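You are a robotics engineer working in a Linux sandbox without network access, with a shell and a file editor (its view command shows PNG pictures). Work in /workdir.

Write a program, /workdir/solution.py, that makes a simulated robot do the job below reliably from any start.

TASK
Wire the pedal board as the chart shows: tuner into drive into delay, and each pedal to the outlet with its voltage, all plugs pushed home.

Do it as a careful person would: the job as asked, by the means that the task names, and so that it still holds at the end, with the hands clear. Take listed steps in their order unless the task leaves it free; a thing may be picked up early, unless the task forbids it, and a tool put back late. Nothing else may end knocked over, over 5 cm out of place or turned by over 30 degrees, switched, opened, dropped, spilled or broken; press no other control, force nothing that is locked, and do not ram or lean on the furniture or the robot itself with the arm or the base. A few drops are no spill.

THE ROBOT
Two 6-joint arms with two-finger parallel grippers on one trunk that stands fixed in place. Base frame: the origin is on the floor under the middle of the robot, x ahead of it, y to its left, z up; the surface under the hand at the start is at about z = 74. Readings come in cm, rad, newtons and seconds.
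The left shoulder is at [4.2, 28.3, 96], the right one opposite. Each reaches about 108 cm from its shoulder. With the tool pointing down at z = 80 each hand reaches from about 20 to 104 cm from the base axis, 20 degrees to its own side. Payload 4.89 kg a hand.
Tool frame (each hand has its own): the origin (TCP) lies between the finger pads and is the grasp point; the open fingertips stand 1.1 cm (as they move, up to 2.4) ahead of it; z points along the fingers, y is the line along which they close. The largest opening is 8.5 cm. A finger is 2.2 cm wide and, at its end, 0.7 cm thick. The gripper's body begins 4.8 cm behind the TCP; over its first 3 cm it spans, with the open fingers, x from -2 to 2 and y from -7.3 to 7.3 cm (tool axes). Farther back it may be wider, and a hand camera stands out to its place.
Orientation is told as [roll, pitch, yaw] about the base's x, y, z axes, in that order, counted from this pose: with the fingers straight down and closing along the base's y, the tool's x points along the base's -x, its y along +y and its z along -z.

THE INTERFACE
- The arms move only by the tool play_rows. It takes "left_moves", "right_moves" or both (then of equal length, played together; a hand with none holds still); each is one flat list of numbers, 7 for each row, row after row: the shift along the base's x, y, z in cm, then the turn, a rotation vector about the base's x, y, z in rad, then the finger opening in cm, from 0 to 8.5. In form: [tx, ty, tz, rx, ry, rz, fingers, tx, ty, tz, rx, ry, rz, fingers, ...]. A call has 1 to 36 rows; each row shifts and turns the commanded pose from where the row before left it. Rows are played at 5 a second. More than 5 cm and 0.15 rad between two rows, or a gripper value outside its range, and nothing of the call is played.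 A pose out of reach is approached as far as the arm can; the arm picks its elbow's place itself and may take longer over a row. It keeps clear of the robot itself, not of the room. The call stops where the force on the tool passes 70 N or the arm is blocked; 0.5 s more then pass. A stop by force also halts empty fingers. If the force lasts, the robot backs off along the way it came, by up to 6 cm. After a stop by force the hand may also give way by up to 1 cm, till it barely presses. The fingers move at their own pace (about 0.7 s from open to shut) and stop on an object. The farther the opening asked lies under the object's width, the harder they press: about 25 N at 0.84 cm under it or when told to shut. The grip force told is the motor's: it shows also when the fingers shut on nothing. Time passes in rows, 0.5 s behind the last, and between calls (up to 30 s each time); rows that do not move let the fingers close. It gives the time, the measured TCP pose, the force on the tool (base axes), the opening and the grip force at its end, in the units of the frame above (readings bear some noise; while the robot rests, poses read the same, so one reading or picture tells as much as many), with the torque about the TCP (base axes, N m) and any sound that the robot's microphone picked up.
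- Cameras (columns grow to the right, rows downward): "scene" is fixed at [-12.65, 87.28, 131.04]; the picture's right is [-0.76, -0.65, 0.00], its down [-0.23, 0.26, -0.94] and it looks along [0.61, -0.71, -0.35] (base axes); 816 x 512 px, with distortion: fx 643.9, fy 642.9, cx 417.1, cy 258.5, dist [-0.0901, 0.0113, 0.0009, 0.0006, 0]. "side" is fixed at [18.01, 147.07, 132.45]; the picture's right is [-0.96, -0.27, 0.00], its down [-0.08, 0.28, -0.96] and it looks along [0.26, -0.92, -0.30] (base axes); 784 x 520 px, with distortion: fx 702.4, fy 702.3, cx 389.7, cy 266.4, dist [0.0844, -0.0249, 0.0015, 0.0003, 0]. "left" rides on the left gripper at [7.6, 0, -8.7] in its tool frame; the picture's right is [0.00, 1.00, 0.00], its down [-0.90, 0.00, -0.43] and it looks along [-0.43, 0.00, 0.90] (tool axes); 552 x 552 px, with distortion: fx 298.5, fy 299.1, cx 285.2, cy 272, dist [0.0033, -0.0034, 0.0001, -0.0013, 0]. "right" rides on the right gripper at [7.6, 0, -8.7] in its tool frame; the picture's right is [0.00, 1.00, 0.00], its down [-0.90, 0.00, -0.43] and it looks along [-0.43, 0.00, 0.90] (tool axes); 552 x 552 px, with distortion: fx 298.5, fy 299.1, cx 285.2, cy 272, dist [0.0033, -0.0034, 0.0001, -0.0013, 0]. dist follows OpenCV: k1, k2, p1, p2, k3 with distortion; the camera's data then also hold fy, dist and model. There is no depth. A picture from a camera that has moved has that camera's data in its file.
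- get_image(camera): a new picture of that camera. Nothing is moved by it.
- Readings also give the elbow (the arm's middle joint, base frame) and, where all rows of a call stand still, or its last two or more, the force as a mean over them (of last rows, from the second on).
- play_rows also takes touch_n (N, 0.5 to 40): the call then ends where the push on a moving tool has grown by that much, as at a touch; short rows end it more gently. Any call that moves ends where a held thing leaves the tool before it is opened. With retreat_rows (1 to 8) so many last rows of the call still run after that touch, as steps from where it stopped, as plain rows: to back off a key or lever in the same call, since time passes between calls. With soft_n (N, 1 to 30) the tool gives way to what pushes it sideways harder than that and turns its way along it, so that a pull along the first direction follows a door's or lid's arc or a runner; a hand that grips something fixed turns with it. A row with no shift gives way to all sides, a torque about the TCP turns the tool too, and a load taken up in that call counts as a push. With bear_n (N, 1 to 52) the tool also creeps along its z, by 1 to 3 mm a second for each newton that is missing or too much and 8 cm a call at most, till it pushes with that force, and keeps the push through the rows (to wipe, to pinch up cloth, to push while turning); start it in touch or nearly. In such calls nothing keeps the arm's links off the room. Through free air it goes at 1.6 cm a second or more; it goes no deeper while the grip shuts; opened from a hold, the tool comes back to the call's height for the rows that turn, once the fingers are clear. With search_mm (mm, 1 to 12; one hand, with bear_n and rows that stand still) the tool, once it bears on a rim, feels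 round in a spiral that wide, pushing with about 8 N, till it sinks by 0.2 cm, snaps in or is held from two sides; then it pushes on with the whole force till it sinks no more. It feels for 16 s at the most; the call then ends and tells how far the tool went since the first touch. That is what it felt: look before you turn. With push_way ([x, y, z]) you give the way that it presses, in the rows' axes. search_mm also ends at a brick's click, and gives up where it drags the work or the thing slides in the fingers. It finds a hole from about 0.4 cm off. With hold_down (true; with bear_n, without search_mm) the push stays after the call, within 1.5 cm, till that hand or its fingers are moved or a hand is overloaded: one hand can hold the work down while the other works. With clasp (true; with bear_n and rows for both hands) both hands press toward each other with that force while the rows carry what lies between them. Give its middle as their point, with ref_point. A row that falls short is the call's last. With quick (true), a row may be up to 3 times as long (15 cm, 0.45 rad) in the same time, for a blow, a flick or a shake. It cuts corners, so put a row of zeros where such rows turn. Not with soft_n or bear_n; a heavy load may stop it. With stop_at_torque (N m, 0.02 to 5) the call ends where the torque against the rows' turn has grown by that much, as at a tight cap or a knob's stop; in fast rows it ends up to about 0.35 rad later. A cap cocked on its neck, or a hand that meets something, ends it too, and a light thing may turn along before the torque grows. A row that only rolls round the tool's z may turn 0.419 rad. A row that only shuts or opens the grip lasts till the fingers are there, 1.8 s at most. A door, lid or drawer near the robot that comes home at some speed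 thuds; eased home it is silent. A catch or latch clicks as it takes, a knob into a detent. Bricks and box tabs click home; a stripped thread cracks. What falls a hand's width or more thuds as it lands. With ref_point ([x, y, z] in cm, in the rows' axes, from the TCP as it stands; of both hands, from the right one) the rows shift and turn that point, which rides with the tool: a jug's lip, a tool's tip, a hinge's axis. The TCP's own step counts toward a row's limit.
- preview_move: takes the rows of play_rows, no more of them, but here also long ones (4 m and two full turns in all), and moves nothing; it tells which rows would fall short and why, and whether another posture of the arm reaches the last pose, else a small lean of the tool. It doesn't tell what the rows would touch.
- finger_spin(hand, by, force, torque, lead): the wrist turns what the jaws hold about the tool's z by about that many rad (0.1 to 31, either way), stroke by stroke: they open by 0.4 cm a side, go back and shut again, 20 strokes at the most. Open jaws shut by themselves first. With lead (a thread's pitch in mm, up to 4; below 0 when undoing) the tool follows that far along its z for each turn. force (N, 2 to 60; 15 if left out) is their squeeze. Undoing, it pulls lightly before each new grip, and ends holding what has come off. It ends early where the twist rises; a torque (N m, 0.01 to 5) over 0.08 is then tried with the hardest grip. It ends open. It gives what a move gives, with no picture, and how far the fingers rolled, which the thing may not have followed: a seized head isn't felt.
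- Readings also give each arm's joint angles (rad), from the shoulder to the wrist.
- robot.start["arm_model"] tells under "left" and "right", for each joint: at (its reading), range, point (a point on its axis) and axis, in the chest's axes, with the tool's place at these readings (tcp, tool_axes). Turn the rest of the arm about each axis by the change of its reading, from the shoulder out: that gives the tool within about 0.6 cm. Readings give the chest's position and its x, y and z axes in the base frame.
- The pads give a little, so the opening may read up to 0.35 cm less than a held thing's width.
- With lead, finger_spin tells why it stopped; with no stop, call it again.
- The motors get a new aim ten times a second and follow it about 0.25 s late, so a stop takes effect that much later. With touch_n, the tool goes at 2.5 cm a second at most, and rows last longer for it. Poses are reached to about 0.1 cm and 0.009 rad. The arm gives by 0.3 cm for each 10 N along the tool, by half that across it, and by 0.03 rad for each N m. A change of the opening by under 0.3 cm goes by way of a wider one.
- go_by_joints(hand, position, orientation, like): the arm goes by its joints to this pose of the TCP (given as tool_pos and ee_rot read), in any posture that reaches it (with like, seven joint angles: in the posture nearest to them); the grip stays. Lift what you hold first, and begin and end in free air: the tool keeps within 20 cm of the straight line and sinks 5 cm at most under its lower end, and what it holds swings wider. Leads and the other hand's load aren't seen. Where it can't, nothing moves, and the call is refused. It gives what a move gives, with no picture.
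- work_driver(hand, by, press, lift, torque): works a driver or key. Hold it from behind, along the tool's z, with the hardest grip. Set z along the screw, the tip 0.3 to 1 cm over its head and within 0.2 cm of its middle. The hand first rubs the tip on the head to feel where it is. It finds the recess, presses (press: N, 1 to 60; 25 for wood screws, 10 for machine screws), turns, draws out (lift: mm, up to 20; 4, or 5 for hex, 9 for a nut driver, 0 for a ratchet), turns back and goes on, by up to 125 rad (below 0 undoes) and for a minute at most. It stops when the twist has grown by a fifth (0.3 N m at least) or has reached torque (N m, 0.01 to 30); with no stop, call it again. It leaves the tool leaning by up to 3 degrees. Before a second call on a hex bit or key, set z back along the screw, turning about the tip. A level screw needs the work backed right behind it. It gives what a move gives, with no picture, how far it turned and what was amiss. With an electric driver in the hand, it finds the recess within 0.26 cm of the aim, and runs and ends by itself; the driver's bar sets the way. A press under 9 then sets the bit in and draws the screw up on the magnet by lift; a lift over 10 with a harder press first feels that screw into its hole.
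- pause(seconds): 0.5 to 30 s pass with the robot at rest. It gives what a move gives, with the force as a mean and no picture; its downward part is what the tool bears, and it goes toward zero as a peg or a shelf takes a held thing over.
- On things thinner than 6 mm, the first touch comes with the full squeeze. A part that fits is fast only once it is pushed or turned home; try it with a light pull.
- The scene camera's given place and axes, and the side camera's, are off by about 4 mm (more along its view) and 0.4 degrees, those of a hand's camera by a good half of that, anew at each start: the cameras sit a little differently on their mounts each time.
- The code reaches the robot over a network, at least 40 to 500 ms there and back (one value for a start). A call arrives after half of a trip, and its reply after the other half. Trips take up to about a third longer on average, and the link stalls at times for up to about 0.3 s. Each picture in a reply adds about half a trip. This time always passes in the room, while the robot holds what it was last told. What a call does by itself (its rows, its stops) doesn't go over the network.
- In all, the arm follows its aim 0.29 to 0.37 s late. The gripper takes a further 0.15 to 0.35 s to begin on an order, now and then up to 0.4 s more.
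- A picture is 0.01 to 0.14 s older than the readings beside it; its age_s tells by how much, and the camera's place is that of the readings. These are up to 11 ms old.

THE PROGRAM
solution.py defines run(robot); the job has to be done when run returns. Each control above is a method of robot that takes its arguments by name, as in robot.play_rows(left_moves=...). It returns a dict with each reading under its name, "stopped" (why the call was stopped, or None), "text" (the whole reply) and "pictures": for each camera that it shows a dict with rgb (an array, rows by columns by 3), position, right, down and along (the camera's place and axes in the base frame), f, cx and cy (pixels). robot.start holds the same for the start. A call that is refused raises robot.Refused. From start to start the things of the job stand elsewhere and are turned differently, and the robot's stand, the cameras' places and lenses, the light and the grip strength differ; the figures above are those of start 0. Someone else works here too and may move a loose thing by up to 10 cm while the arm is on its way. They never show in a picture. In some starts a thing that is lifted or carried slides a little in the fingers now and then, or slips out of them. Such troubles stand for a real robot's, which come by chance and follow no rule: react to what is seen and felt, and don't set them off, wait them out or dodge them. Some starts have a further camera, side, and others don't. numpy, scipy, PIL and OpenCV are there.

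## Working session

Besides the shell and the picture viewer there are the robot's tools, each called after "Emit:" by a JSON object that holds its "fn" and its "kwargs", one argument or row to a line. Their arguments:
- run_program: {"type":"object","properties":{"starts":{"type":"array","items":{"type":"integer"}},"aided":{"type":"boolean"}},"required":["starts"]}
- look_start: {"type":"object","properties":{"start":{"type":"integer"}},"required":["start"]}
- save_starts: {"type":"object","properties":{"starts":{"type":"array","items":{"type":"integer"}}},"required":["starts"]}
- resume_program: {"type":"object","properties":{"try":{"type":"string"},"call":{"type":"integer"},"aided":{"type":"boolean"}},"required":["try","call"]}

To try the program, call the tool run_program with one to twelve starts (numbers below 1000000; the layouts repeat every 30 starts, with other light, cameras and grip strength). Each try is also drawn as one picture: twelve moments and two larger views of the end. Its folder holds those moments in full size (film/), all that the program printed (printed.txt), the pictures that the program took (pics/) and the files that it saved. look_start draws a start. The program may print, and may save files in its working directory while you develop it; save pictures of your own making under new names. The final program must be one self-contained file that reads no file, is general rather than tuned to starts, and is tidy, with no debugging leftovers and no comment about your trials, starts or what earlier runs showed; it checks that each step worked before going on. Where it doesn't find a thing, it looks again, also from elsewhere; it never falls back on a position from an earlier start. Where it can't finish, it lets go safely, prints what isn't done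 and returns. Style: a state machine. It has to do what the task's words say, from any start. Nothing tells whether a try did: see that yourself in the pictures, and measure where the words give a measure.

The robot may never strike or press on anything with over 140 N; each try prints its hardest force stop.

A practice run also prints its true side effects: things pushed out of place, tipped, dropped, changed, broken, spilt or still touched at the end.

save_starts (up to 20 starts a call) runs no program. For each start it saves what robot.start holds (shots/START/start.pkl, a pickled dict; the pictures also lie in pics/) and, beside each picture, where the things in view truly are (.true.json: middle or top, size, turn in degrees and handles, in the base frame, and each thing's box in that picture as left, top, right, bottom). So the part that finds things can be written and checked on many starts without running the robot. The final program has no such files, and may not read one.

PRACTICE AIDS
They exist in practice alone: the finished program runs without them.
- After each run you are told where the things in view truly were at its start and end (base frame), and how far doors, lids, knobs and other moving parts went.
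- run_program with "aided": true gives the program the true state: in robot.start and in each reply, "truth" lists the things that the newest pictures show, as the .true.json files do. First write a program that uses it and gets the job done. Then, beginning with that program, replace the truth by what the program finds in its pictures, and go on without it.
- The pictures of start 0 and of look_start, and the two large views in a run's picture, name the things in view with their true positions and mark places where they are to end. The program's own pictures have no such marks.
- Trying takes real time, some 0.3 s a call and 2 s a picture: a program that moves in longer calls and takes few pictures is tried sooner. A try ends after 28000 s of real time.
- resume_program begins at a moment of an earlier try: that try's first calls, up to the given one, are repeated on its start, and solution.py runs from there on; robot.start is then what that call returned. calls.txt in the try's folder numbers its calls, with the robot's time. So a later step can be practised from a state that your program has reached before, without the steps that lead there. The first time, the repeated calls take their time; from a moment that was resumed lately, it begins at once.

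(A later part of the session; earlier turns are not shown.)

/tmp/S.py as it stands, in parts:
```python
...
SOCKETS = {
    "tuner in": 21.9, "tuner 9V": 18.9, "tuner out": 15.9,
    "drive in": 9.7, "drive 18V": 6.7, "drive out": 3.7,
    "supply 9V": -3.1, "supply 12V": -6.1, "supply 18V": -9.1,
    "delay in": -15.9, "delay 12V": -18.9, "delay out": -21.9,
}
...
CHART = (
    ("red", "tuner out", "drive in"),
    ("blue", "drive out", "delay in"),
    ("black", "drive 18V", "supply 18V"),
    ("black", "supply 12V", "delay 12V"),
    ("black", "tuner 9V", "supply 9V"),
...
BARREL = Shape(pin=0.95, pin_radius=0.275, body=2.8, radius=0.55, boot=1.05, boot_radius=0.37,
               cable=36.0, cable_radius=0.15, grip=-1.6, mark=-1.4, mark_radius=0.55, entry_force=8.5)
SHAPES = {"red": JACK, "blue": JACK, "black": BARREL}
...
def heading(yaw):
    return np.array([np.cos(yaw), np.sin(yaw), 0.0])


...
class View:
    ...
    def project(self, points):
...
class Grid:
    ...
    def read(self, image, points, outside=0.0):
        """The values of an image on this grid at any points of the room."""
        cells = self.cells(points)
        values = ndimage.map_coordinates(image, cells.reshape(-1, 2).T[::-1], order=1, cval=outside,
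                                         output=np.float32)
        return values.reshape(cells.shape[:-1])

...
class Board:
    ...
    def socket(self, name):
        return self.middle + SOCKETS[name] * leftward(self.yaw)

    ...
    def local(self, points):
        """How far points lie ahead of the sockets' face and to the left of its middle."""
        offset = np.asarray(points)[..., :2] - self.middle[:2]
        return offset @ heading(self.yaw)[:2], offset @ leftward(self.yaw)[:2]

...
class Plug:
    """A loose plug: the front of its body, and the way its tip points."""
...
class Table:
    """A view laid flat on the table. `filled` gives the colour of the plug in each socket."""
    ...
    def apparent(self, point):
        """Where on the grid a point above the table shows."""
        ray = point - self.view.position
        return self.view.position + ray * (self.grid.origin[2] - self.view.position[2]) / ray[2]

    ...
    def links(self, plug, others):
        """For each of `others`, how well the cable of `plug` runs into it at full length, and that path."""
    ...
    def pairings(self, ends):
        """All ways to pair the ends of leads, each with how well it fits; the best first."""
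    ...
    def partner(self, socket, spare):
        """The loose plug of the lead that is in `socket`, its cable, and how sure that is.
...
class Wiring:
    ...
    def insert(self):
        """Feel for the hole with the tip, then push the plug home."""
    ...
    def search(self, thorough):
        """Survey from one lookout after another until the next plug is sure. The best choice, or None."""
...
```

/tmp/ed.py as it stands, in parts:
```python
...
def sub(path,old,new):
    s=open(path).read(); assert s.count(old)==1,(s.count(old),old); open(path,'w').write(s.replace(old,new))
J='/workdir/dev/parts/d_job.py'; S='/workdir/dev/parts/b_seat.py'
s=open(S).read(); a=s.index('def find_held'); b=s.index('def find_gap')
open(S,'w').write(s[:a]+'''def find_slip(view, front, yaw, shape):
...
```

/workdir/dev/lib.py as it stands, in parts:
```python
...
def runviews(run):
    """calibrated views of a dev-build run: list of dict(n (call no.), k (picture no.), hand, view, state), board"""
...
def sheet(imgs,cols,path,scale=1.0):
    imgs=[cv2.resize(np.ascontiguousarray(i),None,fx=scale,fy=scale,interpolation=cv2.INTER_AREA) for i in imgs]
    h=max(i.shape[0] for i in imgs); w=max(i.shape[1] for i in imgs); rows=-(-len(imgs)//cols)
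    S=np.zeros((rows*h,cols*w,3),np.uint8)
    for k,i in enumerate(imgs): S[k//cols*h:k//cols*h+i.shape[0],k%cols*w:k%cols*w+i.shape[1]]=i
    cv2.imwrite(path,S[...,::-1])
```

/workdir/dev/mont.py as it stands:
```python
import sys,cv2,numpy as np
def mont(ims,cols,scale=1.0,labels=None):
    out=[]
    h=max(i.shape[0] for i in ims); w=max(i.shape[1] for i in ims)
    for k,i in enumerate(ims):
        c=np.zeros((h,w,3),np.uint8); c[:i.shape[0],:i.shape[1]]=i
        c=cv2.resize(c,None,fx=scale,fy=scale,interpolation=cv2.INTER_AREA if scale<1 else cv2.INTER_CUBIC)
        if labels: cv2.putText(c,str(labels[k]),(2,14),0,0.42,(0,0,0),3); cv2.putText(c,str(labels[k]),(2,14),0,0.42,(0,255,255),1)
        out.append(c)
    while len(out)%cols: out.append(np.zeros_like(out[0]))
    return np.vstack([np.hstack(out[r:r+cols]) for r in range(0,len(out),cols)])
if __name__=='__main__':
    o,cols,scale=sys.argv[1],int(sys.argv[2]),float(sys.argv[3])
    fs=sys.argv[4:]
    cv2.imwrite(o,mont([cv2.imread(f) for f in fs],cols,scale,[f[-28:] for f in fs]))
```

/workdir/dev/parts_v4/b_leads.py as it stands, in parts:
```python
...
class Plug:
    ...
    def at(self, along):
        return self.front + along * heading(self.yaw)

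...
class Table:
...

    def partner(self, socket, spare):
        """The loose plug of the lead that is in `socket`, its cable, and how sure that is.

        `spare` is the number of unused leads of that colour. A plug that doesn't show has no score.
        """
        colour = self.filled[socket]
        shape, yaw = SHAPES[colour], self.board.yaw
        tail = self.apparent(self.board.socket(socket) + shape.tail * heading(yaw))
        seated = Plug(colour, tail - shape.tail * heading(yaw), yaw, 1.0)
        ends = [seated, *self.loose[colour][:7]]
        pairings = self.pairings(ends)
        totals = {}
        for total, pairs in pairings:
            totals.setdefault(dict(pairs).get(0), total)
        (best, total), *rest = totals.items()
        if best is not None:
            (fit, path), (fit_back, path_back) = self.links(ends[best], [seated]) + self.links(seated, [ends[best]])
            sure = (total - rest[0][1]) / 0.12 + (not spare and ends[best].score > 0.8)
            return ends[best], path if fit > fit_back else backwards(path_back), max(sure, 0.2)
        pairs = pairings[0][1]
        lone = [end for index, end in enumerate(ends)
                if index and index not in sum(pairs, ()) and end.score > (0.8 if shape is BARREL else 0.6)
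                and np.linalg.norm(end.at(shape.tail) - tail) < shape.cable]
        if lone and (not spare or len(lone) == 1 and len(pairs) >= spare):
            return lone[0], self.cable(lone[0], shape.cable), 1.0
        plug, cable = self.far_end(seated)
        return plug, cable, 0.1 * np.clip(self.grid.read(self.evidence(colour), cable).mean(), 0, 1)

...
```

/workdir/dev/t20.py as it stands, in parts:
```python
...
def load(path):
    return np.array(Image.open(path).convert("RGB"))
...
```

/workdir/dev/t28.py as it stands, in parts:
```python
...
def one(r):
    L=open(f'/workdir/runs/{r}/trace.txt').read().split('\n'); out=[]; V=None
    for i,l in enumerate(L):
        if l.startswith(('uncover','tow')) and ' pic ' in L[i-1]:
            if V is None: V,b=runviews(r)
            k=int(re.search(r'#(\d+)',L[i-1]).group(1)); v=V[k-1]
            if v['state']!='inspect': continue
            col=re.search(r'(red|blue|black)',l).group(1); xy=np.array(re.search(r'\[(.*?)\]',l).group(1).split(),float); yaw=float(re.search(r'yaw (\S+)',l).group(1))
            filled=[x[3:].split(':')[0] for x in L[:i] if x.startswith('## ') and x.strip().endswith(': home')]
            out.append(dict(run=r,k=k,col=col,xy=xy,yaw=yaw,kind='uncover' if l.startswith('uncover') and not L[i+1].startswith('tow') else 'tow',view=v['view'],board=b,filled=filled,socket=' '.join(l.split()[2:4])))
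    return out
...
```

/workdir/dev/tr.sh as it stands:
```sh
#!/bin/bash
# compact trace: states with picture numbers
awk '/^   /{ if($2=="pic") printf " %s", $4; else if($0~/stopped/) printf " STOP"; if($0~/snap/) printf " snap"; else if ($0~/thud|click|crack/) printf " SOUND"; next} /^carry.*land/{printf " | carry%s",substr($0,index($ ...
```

View /workdir/dev/m2.png

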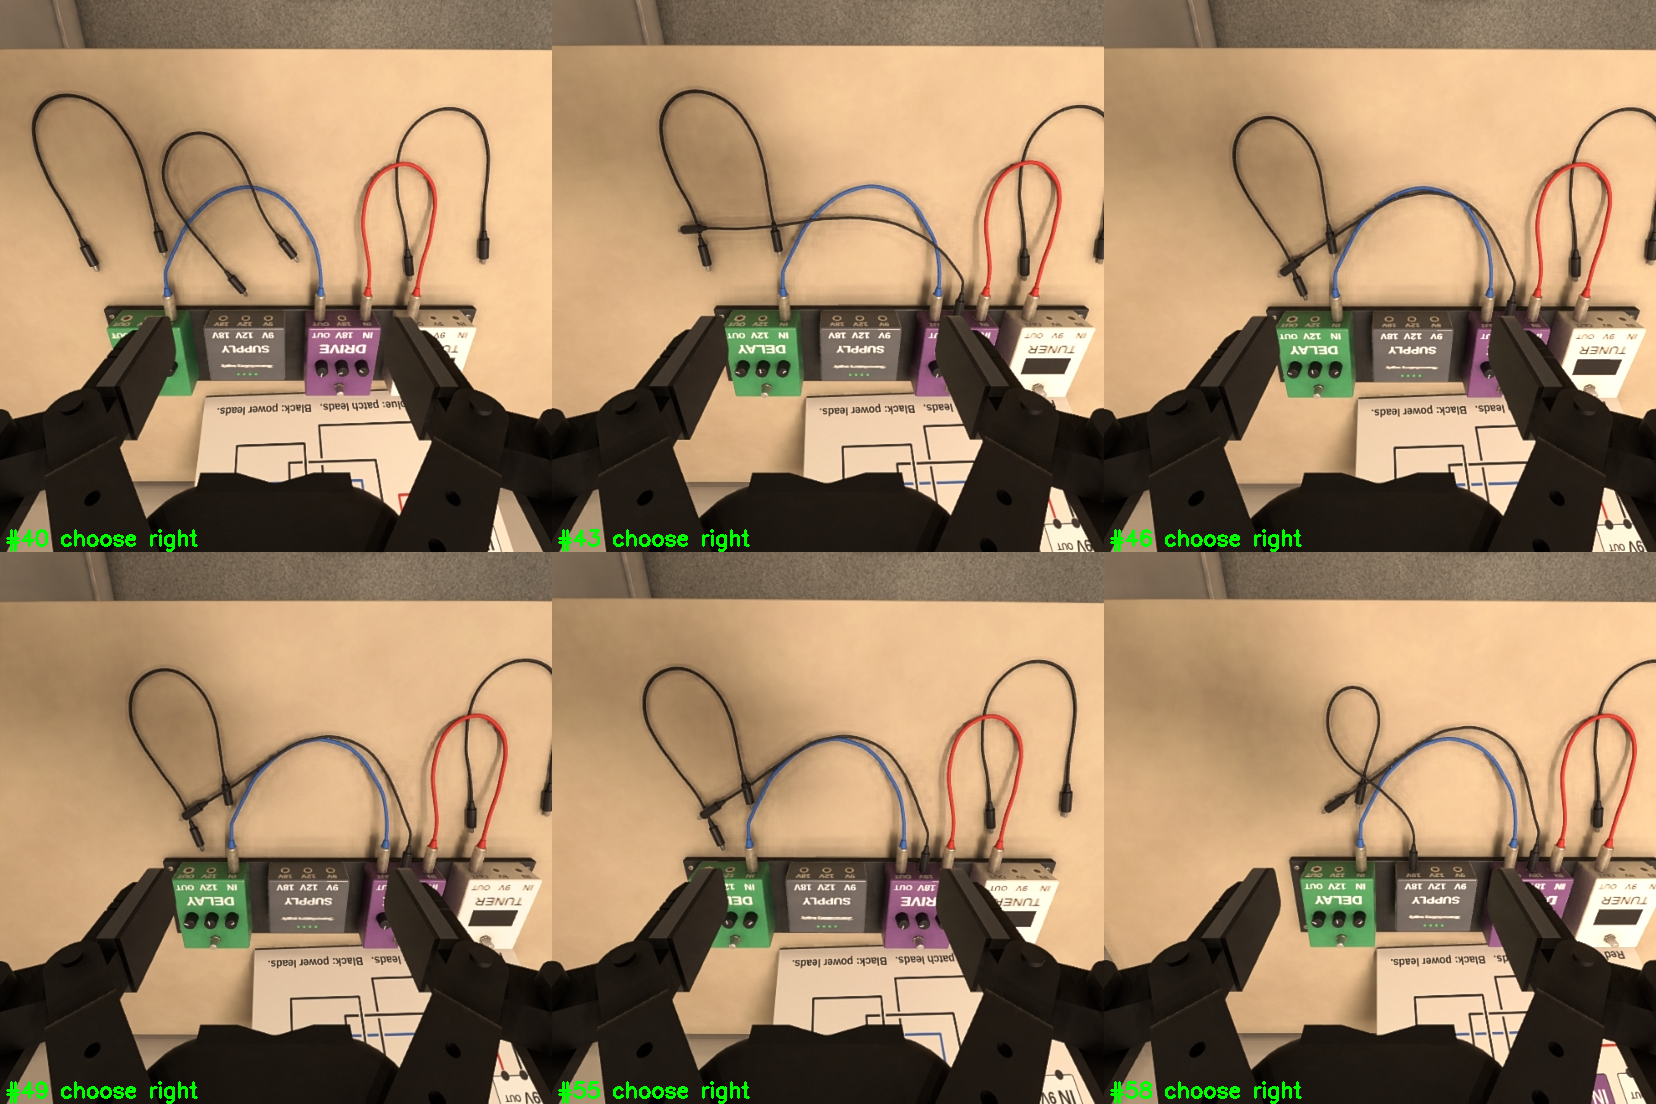

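View /workdir/dev/m1.png

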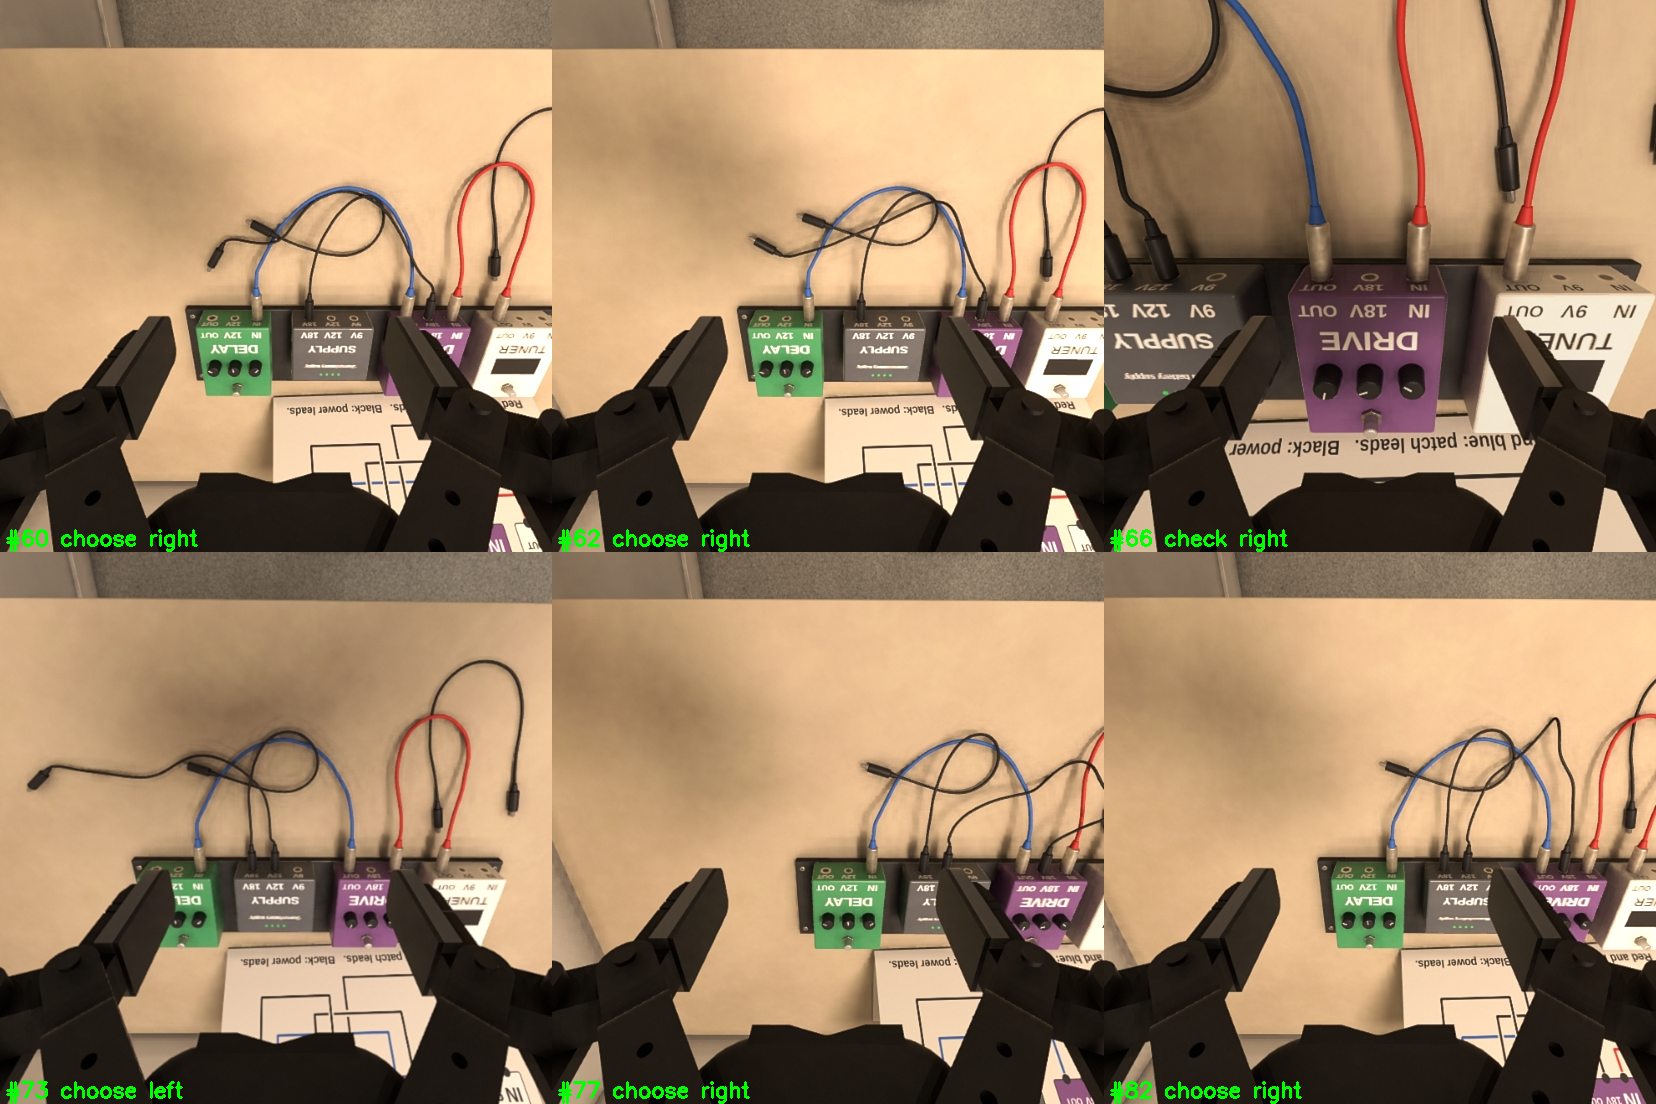

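```bash
cd /workdir && cat > dev/t30.py <<'EOF'
import glob,re,os,numpy as np
rows=[]
for p in sorted(glob.glob('/workdir/runs/0[12][0-9]_*/trace.txt')):
    r=p.split('/')[-2]
    if r[:3] not in('017','019','020','021','022','023','025'): continue
    L=[l for l in open(p).read().split('\n') if l and not l.startswith('   ')]
    for i,l in enumerate(L):
        if l.startswith('carry') and 'land' in l:
            land=np.array(re.search(r'land \[(.*?)\]',l).group(1).split(),float); sock=' '.join(l.split()[2:4])
            nxt=L[i+1:i+9]
            if len(nxt)<6 or not(nxt[0].startswith('insert') and nxt[2].startswith('## ') and nxt[4].startswith('inspect')): continue
            m=nxt[4]; xy=np.array(re.search(r'\[(.*?)\]',m).group(1).split(),float); yaw=float(re.search(r'yaw (\S+)',m).group(1)); sure=float(m.split()[-1])
            side=np.sign(yaw); rows.append((r,sock,xy[0]-land[0],side*(xy[1]-land[1]),abs(yaw),sure,nxt[5].split()[0],land))
for v,S in (('v2',[x for x in rows if x[0]<'019']),('v3+',[x for x in rows if x[0]>='019'])):
    a=np.array([x[2:6] for x in S]); print(v,len(S)); print(np.round(np.percentile(a,[1,5,25,50,75,95,99],axis=0),1))
for x in rows:
    if x[5]<3.3 or x[6]!='grasp': print(x[0],x[1],np.round(x[2:6],1),x[6],x[7])
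EOF
python3 dev/t30.py
```

```text
v2 24
[[-4.  -6.5  1.   1. ]
 [-4.  -5.4  1.1  1.8]
 [-3.3 -3.8  1.1  3.7]
 [-2.8 -2.4  1.2  3.8]
 [-2.2 -1.   1.4  4.6]
 [-1.3  0.8  1.6  4.8]
 [-0.7  1.7  1.8  4.9]]
v3+ 123
[[-2.7 -6.7  0.8  1.1]
 [-1.1 -4.2  1.1  2.4]
 [-0.2 -2.   1.2  3.6]
 [ 0.3 -1.1  1.2  3.8]
 [ 0.8  0.3  1.3  4.5]
 [ 1.6  2.6  1.5  4.8]
 [ 2.9  4.   1.7  4.9]]
017_start100 supply 18V [-0.6 -2.8  1.3  0.9] grasp [47.5 11. ]
017_start53 drive 18V [-3.5  2.   1.3  1.5] uncover [ 70.5 -34.2]
019_start33 supply 9V [ 0.  -0.4  1.2  3.1] grasp [59.4 31. ]
021_start122 supply 9V [ 0.3 -1.7  1.2  2.4] grasp [64.4 31. ]
021_start128 drive 18V [-0.1  1.4  1.3  2.7] grasp [ 46.5 -14.2]
021_start128 supply 12V [ 1.1 -4.5  1.1  2.6] grasp [ 53.5 -33. ]
021_start130 supply 18V [ 1.7 -1.7  1.2  0.9] grasp [47.5 11. ]
022_start40 drive 18V [-2.7  3.6  1.3  1.7] grasp [ 57.5 -22.2]
022_start42 drive 18V [1.3 0.2 1.2 2.8] grasp [ 65.5 -27.2]
022_start42 supply 12V [ 0.1 -1.7  1.3  3.2] grasp [ 64.5 -41. ]
023_start26 drive 18V [ 1.4 -8.   0.8  2.4] grasp [53.5 -9.2]
023_start53 drive 18V [ 0.4 -1.8  1.6  1.3] tow [ 62.5 -33.2]
025_start162 drive 18V [ 1.2 -0.6  1.2  2.9] grasp [ 65.4 -27.2]
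025_start162 supply 12V [-0.2 -6.9  1.1  3.2] grasp [ 64.4 -41. ]
025_start162 supply 9V [0.3 4.1 1.4 3. ] grasp [64.5 26. ]
025_start163 drive 18V [ 1.1 -1.2  1.1  2.4] grasp [64.5 -9.2]
025_start167 supply 18V [ 1.3 -0.9  1.3  2.5] grasp [62.5 11. ]
025_start167 supply 12V [ 0.4 -1.   1.2  2.8] grasp [ 75.5 -34. ]
025_start168 drive 18V [0.3 0.6 1.3 3. ] grasp [ 61.4 -17.2]
025_start168 supply 12V [ 0.4 -5.6  1.   2.9] grasp [ 70.4 -39. ]
025_start169 drive 18V [ 2.3 -1.   1.   3.2] grasp [ 64.5 -25.3]
025_start169 supply 12V [ 0.8 -4.2  1.1  3.2] grasp [ 70.5 -39. ]
025_start173 drive 18V [-0.1  3.1  1.5  1.1] tow [ 70.4 -33.2]
```

```bash
cd /workdir && cat > dev/t31.py <<'EOF'
import sys; sys.path.insert(0,'/workdir/dev')
from lib import *
import re
ims=[[],[]]
for r in ['021_start130','022_start40','023_start53','023_start26']:
    L=open(f'/workdir/runs/{r}/trace.txt').read().split('\n'); V,b=runviews(r)
    h=[i for i,l in enumerate(L) if l.startswith('## ') and '18V: home' in l][0]
    c=[i for i,l in enumerate(L[:h]) if l.startswith('choose')][-1]
    ks=[int(re.search(r'#(\d+)',next(l for l in L[i:] if ' pic ' in l)).group(1)) for i in (c,h)]
    for j,k in enumerate(ks):
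        i=V[k-1]['view'].rgb[:380].copy(); cv2.putText(i,f"{r} #{k}",(5,20),0,0.7,(0,160,0),2); ims[j].append(i)
sheet(ims[0]+ims[1],4,'/workdir/dev/m1.png',0.85)
EOF
python3 dev/t31.py; dev/tr.sh 021_start130 | grep 18V | cut -c1-250
```

```text
choose t=182.0  #26 | inspect  supply 18V black [63.1 -3.6] yaw -0.27 sc 1.03 sure 1.0 #27 | grasp | lay_out | carry land [47.5 11. ] #28 | insert seat 0.00 drop 1.90 snap | release | ## supply 18V: home
choose t=272.7  #29 #30 #31 #32 | inspect  drive 18V black [49.2 9.3] yaw 1.24 sc 1.02 sure 0.9 #33 | grasp | carry | set_down
choose t=319.4  #34 #35 #36 #37 | inspect  drive 18V black [60.2 7.7] yaw 0.35 sc 0.83 sure 2.4 #38 | grasp | carry #39 | insert seat -0.09 drop 1.90 snap | release | ## drive 18V: home
```

View /workdir/dev/m1.png

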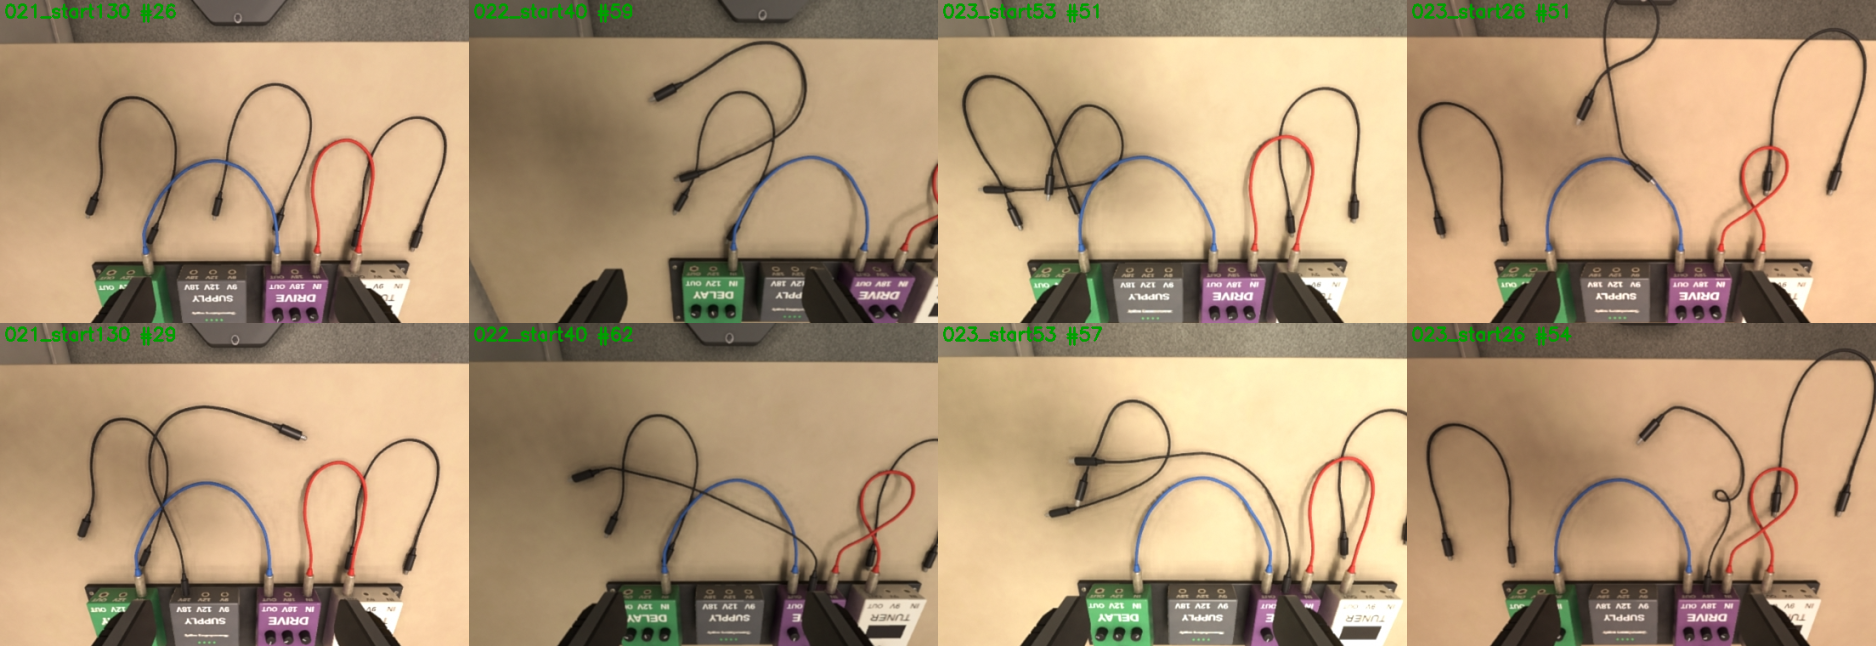

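```bash
cd /workdir && cat > dev/t32.py <<'EOF'
import sys; sys.path.insert(0,'/workdir/dev')
from lib import *
V,b=runviews('025_start173'); ims=[]
cols={n:l[0] for l in CHART for n in l[1:]}
for k in (43,46,55):
    filled={n:cols[n] for n in ('tuner out','drive in','drive out','delay in','drive 18V')}
    v=V[k-1]['view']; T=Table(v,b,filled); sh=BARREL
    tail=T.apparent(b.socket('drive 18V')+sh.tail*heading(b.yaw)); ends=[Plug('black',tail-sh.tail*heading(b.yaw),b.yaw,1.0),*T.loose['black'][:7]]
    print(k); im=cv2.resize(v.rgb,None,fx=2,fy=2,interpolation=cv2.INTER_CUBIC)
    for i,e in enumerate(ends):
        ls=T.links(e,ends); print('  ',i,np.round(e.front[:2],1),round(e.yaw,2),round(e.score,2),[(j,round(float(f),2),len(p)/2) for j,(f,p) in enumerate(ls) if f>0.3])
        u=2*v.project(e.front); cv2.putText(im,str(i),(int(u[0]),int(u[1])+22),0,0.7,(0,140,0),2)
    print('  ',[(round(float(t),2),p) for t,p in T.pairings(ends)[:3]])
    p,c,s=T.partner('drive 18V',2)
    cv2.polylines(im,[np.int32(2*v.project(np.column_stack([c[:,:2],np.full(len(c),b.table+0.6)])))],False,(0,255,0),1)
    ims.append(im[120:680,120:900])
sheet(ims,3,'/workdir/dev/m1.png',0.8)
EOF
python3 dev/t32.py
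```

```text
43
   0 [83.1  0.2] -0.0 1.0 [(1, 0.88, 39.5), (3, 0.94, 37.0)]
   1 [ 75.2 -34. ] 0.05 1.02 [(2, 0.97, 36.0)]
   2 [ 73.2 -24.4] 0.11 0.99 [(1, 0.97, 36.0), (5, 0.91, 31.5)]
   3 [ 70.3 -36.3] -1.51 0.94 [(0, 0.93, 37.0), (5, 0.89, 38.5)]
   4 [76.7  8.1] 0.3 0.87 []
   5 [ 70.5 -33.6] 0.32 0.72 [(1, 0.83, 40.5), (2, 0.9, 31.0), (3, 0.9, 38.0)]
   [(0.91, ((0, 3), (1, 2))), (0.79, ((1, 2), (3, 5))), (0.76, ((0, 3), (2, 5)))]
46
   0 [83.   0.2] -0.0 1.0 [(1, 0.84, 40.5)]
   1 [ 79.6 -28.7] 0.23 0.98 [(2, 0.96, 36.0), (4, 0.87, 40.5)]
   2 [ 73.2 -24.2] 0.09 0.97 [(1, 0.98, 36.0), (4, 0.93, 32.0)]
   3 [76.7  8.1] 0.3 0.88 []
   4 [ 75.2 -29. ] 0.48 0.73 [(1, 0.9, 40.0), (2, 0.91, 32.0)]
   [(0.68, ((0, 1), (2, 4))), (0.48, ((1, 2),)), (0.34, ((2, 4),))]
55
   0 [83.  -0.2] -0.0 1.0 [(1, 0.82, 41.5)]
   1 [ 79.5 -28.6] 0.23 1.01 [(2, 0.97, 36.0), (5, 0.88, 40.0)]
   2 [ 73.4 -23.8] 0.12 0.94 [(1, 0.97, 36.0), (5, 0.91, 31.5)]
   3 [76.8  8.1] 0.29 0.92 [(4, 0.97, 36.5)]
   4 [74.3 17.5] 0.3 0.86 [(3, 0.97, 36.0)]
   5 [ 74.8 -29. ] 0.5 0.72 [(1, 0.9, 40.0), (2, 0.91, 31.5)]
   [(1.09, ((0, 1), (2, 5), (3, 4))), (0.92, ((1, 2), (3, 4))), (0.77, ((2, 5), (3, 4)))]
```

View /workdir/dev/m1.png

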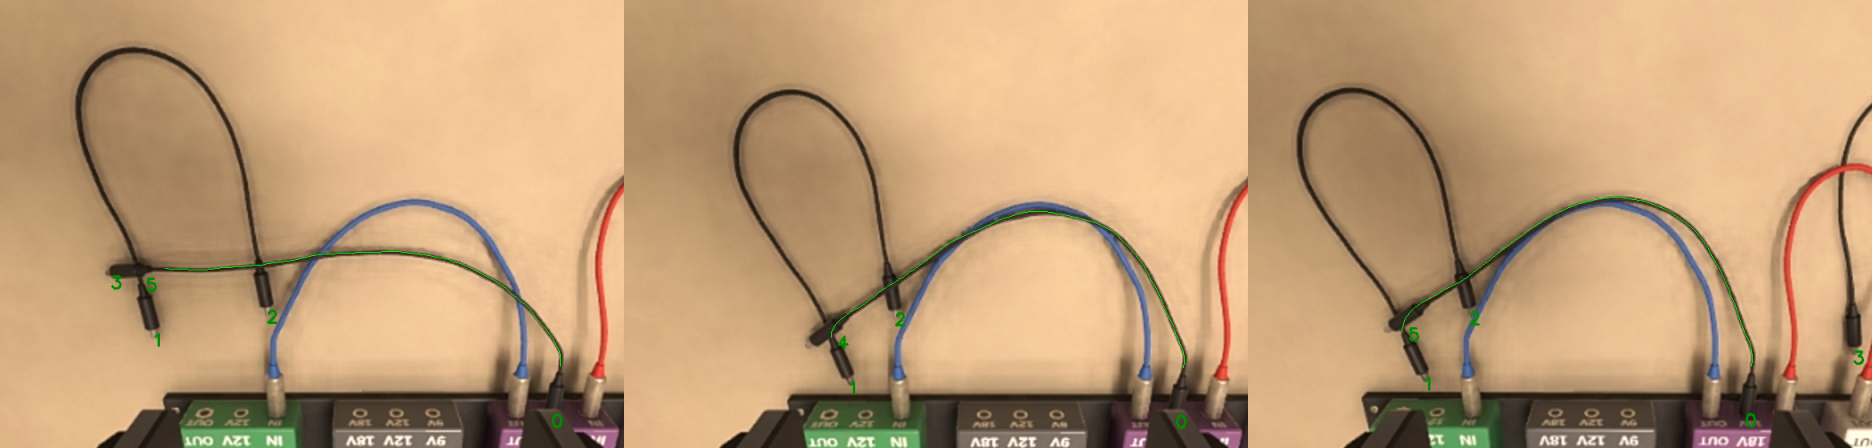

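```bash
cd /workdir && cat > /tmp/e43.py <<'EOF'
exec(open('/tmp/ed.py').read().split("s=open(S)")[0])
B='/workdir/dev/parts/b_leads.py'
sub(B,'''        colour = self.filled[socket]
        shape, yaw = SHAPES[colour], self.board.yaw
        tail = self.apparent(self.board.socket(socket) + shape.tail * heading(yaw))
        seated = Plug(colour, tail - shape.tail * heading(yaw), yaw, 1.0)
        ends =''','''        seated = self.seated(socket)
        colour, shape = seated.colour, seated.shape
        ends =''')
sub(B,'np.linalg.norm(end.at(shape.tail) - tail) < shape.cable]','np.linalg.norm(end.at(shape.tail) - seated.at(shape.tail)) < shape.cable]')
sub(B,'''    def partner(self, socket, spare):''','''    def seated(self, socket):
        """The plug in a socket, placed so that its cable starts where it shows on the grid."""
        colour = self.filled[socket]
        back = SHAPES[colour].tail * heading(self.board.yaw)
        return Plug(colour, self.apparent(self.board.socket(socket) + back) - back, self.board.yaw, 1.0)

    def partner(self, socket, spare):''')
EOF
python3 /tmp/e43.py; cat > dev/t33.py <<'EOF'
import sys; sys.path.insert(0,'/workdir/dev')
from lib import *
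import re
from multiprocessing import Pool
cols={n:l[0] for l in CHART for n in l[1:]}
def cases(r):
    L=open(f'/workdir/runs/{r}/trace.txt').read().split('\n'); filled=[]; out=[]; land=None; state=None; fresh=False; done=None
    for i,l in enumerate(L):
        if l.startswith('## ') and l.strip().endswith(': home'):
            n=l[3:].split(':')[0]
            if n not in filled:
                filled.append(n); lead=next(x for x in CHART if n in x)
                done=lead if lead[0]=='black' and all(m in filled for m in lead[1:]) else None
        elif l and l[0] not in ' #':
            state=l.split()[0]
            if state=='carry' and 'land' in l: land=np.array(re.search(r'land \[(.*?)\]',l).group(1).split(),float); fresh=True
            if state in('inspect',): fresh=False; done=None
            if state=='check': break
        elif ' pic ' in l and state=='choose':
            k=int(re.search(r'#(\d+)',l).group(1)); half=[x for x in CHART if x[0]=='black' and sum(m in filled for m in x[1:])==1]
            nx=next((m for m in L[i:] if m.startswith('inspect')),None); took=np.array(re.search(r'\[(.*?)\]',nx).group(1).split(),float) if nx else None
            if half: out.append(dict(run=r,k=k,kind='second',filled=list(filled),lead=half[0],land=land if fresh else None,took=took))
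            elif done: out.append(dict(run=r,k=k,kind='done',filled=list(filled),lead=done))
    return out
def one(r):
    V,b=runviews(r); out=cases(r)
    for c in out:
        T=Table(V[c['k']-1]['view'],b,{n:cols[n] for n in c['filled']})
        if c['kind']=='done':
            a,z=(T.seated(n) for n in c['lead'][1:]); c['fit']=[round(float(T.links(p,[q])[0][0]),2) for p,q in((a,z),(z,a))]
            c['cam']=b.local(T.view.position)[1]
        else:
            s=next(n for n in c['lead'][1:] if n in c['filled']); c['spare']=sum(l[0]=='black' and not any(n in c['filled'] for n in l[1:]) for l in CHART)
            p,cab,c['sure']=T.partner(s,c['spare']); c['plug']=p
            ends=[T.seated(s),*T.loose['black'][:7]]
            if p.score:
                F=np.array([[f for f,_ in T.links(e,ends)] for e in ends]); F=np.maximum(F,F.T); j=[i for i,e in enumerate(ends) if e is p][0]
                c['fit']=F[0,j]; c['rival']=max([F[j,i] for i in range(1,len(ends)) if i!=j]+[0]); c['rival0']=max([F[0,i] for i in range(1,len(ends)) if i!=j]+[0])
    return out
if __name__=='__main__':
    runs=[os.path.basename(p) for p in sorted(glob.glob('/workdir/runs/0[12][0-9]_*')) if os.path.basename(p)[:3] in('017','021','022','023','025') and os.path.exists(p+'/cal.pkl')]
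    with Pool(4) as P: R=sum(P.map(one,runs,1),[])
    pickle.dump(R,open('/tmp/ident.pkl','wb'))
EOF
time python3 dev/t33.py; cat > dev/t34.py <<'EOF'
import sys; sys.path.insert(0,'/workdir/dev')
from lib import *
R=pickle.load(open('/tmp/ident.pkl','rb'))
S=[c for c in R if c['kind']=='second']; print(len(S),np.round(np.percentile([c.get('fit',0) for c in S],[2,5,10,25,50,75]),2))
for c in S:
    if c.get('fit',0)<0.9 or c.get('rival',0)>0.7 or c.get('rival0',0)>0.7 or c['sure']<2:
        print(c['run'],c['k'],c['lead'][1],'spare',c['spare'],'sure %.1f fit %.2f rival %.2f %.2f sc %.2f'%(c['sure'],c.get('fit',0),c.get('rival',0),c.get('rival0',0),c['plug'].score),'land',None if c['land'] is None else np.round(c['plug'].front[:2]-c['land'],1))
D=[c for c in R if c['kind']=='done']; print(len(D),np.round(np.percentile([max(c['fit']) for c in D],[2,5,10,25,50,75]),2))
for c in D:
    if max(c['fit'])<0.88: print(c['run'],c['k'],c['lead'][1],c['fit'],round(c['cam']))
EOF
python3 dev/t34.py
```

```text
165 [0.66 0.79 0.84 0.92 0.95 0.96]
017_start100 33 drive 18V spare 2 sure 0.8 fit 0.96 rival 0.92 0.89 sc 1.00 land [-0.5 -2.8]
017_start100 34 drive 18V spare 2 sure 0.1 fit 0.00 rival 0.00 0.00 sc 0.00 land [-1.1 -4.3]
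017_start100 35 drive 18V spare 2 sure 0.7 fit 0.96 rival 0.91 0.88 sc 0.99 land [-0.5 -2.7]
017_start100 36 drive 18V spare 2 sure 0.9 fit 0.95 rival 0.91 0.88 sc 1.03 land [-0.6 -2.8]
017_start100 38 drive 18V spare 2 sure 1.3 fit 0.96 rival 0.91 0.85 sc 1.05 land None
017_start53 38 drive 18V spare 2 sure 1.5 fit 0.93 rival 0.89 0.83 sc 0.98 land [-3.5 -2. ]
017_start53 41 drive 18V spare 2 sure 1.7 fit 0.92 rival 0.89 0.80 sc 1.03 land None
021_start122 42 tuner 9V spare 0 sure 2.4 fit 0.94 rival 0.91 0.75 sc 1.04 land [ 0.3 -1.7]
021_start128 30 drive 18V spare 2 sure 2.7 fit 0.82 rival 0.00 0.00 sc 1.03 land [-0.1 -1.4]
021_start128 36 supply 12V spare 1 sure 2.6 fit 0.81 rival 0.24 0.00 sc 1.01 land [1.1 4.5]
021_start130 29 drive 18V spare 2 sure 0.8 fit 0.96 rival 0.92 0.89 sc 1.01 land [ 1.8 -1.8]
021_start130 30 drive 18V spare 2 sure 0.1 fit 0.00 rival 0.00 0.00 sc 0.00 land [ 1.2 -3.1]
021_start130 31 drive 18V spare 2 sure 0.4 fit 0.96 rival 0.91 0.88 sc 1.00 land [ 1.8 -1.6]
021_start130 32 drive 18V spare 2 sure 0.9 fit 0.95 rival 0.91 0.86 sc 1.02 land [ 1.7 -1.7]
021_start130 34 drive 18V spare 2 sure 0.6 fit 0.95 rival 0.94 0.90 sc 1.04 land None
021_start130 35 drive 18V spare 2 sure 0.7 fit 0.95 rival 0.90 0.90 sc 0.99 land None
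021_start130 36 drive 18V spare 2 sure 0.5 fit 0.90 rival 0.91 0.87 sc 0.88 land None
021_start130 37 drive 18V spare 2 sure 2.4 fit 0.82 rival 0.00 0.00 sc 0.83 land None
022_start36 47 drive 18V spare 2 sure 1.1 fit 0.96 rival 0.91 0.89 sc 0.92 land None
022_start36 50 drive 18V spare 2 sure 3.1 fit 0.88 rival 0.00 0.00 sc 0.99 land None
022_start40 62 drive 18V spare 2 sure 1.7 fit 0.92 rival 0.87 0.83 sc 1.02 land [-2.7 -3.6]
022_start40 77 tuner 9V spare 0 sure 3.8 fit 0.84 rival 0.00 0.00 sc 0.99 land [-0.5  0.7]
022_start42 56 drive 18V spare 2 sure 2.8 fit 0.84 rival 0.00 0.00 sc 1.02 land [ 1.3 -0.2]
022_start42 58 drive 18V spare 2 sure 0.9 fit 0.93 rival 0.00 0.82 sc 0.92 land None
022_start42 59 drive 18V spare 2 sure 0.9 fit 0.94 rival 0.00 0.82 sc 0.80 land None
022_start42 60 drive 18V spare 2 sure 0.7 fit 0.62 rival 0.00 0.00 sc 0.83 land None
022_start42 61 drive 18V spare 2 sure 1.9 fit 0.74 rival 0.00 0.64 sc 0.93 land None
022_start42 64 drive 18V spare 2 sure 3.0 fit 0.87 rival 0.00 0.00 sc 1.03 land None
022_start42 71 supply 12V spare 1 sure 3.2 fit 0.89 rival 0.00 0.00 sc 1.01 land [0.1 1.7]
023_start26 54 drive 18V spare 2 sure 2.4 fit 0.79 rival 0.00 0.00 sc 1.02 land [1.4 8. ]
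023_start34 75 tuner 9V spare 0 sure 3.9 fit 0.85 rival 0.00 0.00 sc 1.02 land [-2.6  4.5]
023_start48 54 tuner 9V spare 0 sure 4.3 fit 0.90 rival 0.00 0.00 sc 1.01 land [-0.1 -1.7]
023_start53 57 drive 18V spare 2 sure 1.3 fit 0.95 rival 0.86 0.89 sc 1.00 land [0.4 1.8]
025_start162 29 drive 18V spare 2 sure 2.9 fit 0.84 rival 0.00 0.00 sc 1.01 land [1.2 0.6]
025_start162 36 supply 12V spare 1 sure 3.2 fit 0.88 rival 0.00 0.00 sc 1.01 land [-0.2  6.9]
025_start162 42 tuner 9V spare 0 sure 3.0 fit 0.74 rival 0.00 0.00 sc 0.98 land [0.3 4.1]
025_start163 28 drive 18V spare 2 sure 2.4 fit 0.79 rival 0.00 0.00 sc 1.01 land [1.1 1.2]
025_start163 40 tuner 9V spare 0 sure 3.4 fit 0.79 rival 0.00 0.00 sc 0.98 land [ 0.2 -2.5]
025_start167 27 drive 18V spare 2 sure 0.1 fit 0.00 rival 0.00 0.00 sc 0.00 land [ 0.9 -1.7]
025_start167 28 drive 18V spare 2 sure 2.5 fit 0.80 rival 0.00 0.00 sc 0.94 land [ 1.3 -0.9]
025_start167 34 supply 12V spare 1 sure 2.8 fit 0.83 rival 0.00 0.00 sc 1.02 land [0.4 1. ]
025_start168 27 drive 18V spare 2 sure 3.0 fit 0.86 rival 0.00 0.00 sc 1.02 land [ 0.3 -0.6]
025_start168 33 supply 12V spare 1 sure 2.9 fit 0.85 rival 0.00 0.00 sc 0.99 land [0.4 5.6]
025_start169 27 drive 18V spare 2 sure 3.2 fit 0.89 rival 0.00 0.00 sc 1.02 land [2.3 1. ]
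025_start169 33 supply 12V spare 1 sure 3.2 fit 0.88 rival 0.00 0.00 sc 1.01 land [0.8 4.2]
025_start169 39 tuner 9V spare 0 sure 3.9 fit 0.85 rival 0.00 0.00 sc 1.01 land [0.1 2.3]
025_start173 43 drive 18V spare 2 sure 1.1 fit 0.94 rival 0.90 0.88 sc 0.94 land [-0.1 -3.1]
025_start173 46 drive 18V spare 2 sure 1.7 fit 0.84 rival 0.98 0.00 sc 0.98 land None
025_start173 49 drive 18V spare 2 sure 0.6 fit 0.93 rival 0.96 0.85 sc 0.90 land None
025_start173 50 drive 18V spare 2 sure 0.3 fit 0.94 rival 0.96 0.84 sc 0.83 land None
025_start173 51 drive 18V spare 2 sure 0.2 fit 0.89 rival 0.96 0.89 sc 0.75 land None
025_start173 52 drive 18V spare 2 sure 0.6 fit 0.93 rival 0.94 0.85 sc 0.86 land None
025_start173 55 drive 18V spare 2 sure 1.4 fit 0.82 rival 0.97 0.00 sc 1.01 land None
113 [0.   0.   0.   0.85 0.92 0.93]
017_start53 44 drive 18V [0.79, 0.82] -13
017_start98 37 supply 12V [0.0, 0.0] 27
021_start122 39 supply 12V [0.0, 0.0] 29
021_start123 31 drive 18V [0.0, 0.0] -40
021_start123 38 supply 12V [0.0, 0.0] 40
021_start127 32 drive 18V [0.85, 0.86] -12
021_start128 33 drive 18V [0.7, 0.7] -13
021_start128 39 supply 12V [0.85, 0.85] 8
021_start128 40 supply 12V [0.86, 0.84] 14
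021_start130 46 supply 12V [0.87, 0.86] 8
021_start130 47 supply 12V [0.0, 0.0] 26
021_start131 37 supply 12V [0.0, 0.0] 42
022_start32 57 supply 12V [0.0, 0.0] 29
022_start40 65 drive 18V [0.75, 0.76] -13
022_start40 66 drive 18V [0.53, 0.61] -25
022_start40 73 supply 12V [0.0, 0.0] 26
022_start40 74 supply 12V [0.69, 0.7] 16
022_start42 67 drive 18V [0.85, 0.85] -13
022_start42 68 drive 18V [0.78, 0.8] -27
022_start42 75 supply 12V [0.0, 0.0] 35
022_start42 76 supply 12V [0.0, 0.0] 26
022_start42 77 supply 12V [0.0, 0.0] 20
023_start26 57 drive 18V [0.84, 0.84] -13
023_start34 50 drive 18V [0.84, 0.85] -12
023_start34 68 supply 12V [0.0, 0.0] 25
023_start34 69 supply 12V [0.0, 0.0] 26
023_start34 70 supply 12V [0.85, 0.86] 4
023_start38 50 supply 12V [0.86, 0.86] 8
025_start162 32 drive 18V [0.79, 0.79] -13
025_start162 33 drive 18V [0.76, 0.76] -27
025_start165 43 supply 12V [0.0, 0.0] 37
025_start167 31 drive 18V [0.86, 0.86] -12
025_start167 38 supply 12V [0.0, 0.0] 31
025_start168 30 drive 18V [0.77, 0.78] -12
025_start168 36 supply 12V [0.87, 0.86] 8
025_start169 30 drive 18V [0.84, 0.83] -13
025_start170 37 supply 12V [0.0, 0.0] 36
025_start173 58 drive 18V [0.0, 0.0] -12
real	8m17.481s
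user	15m36.276s
sys	0m13.420s
```

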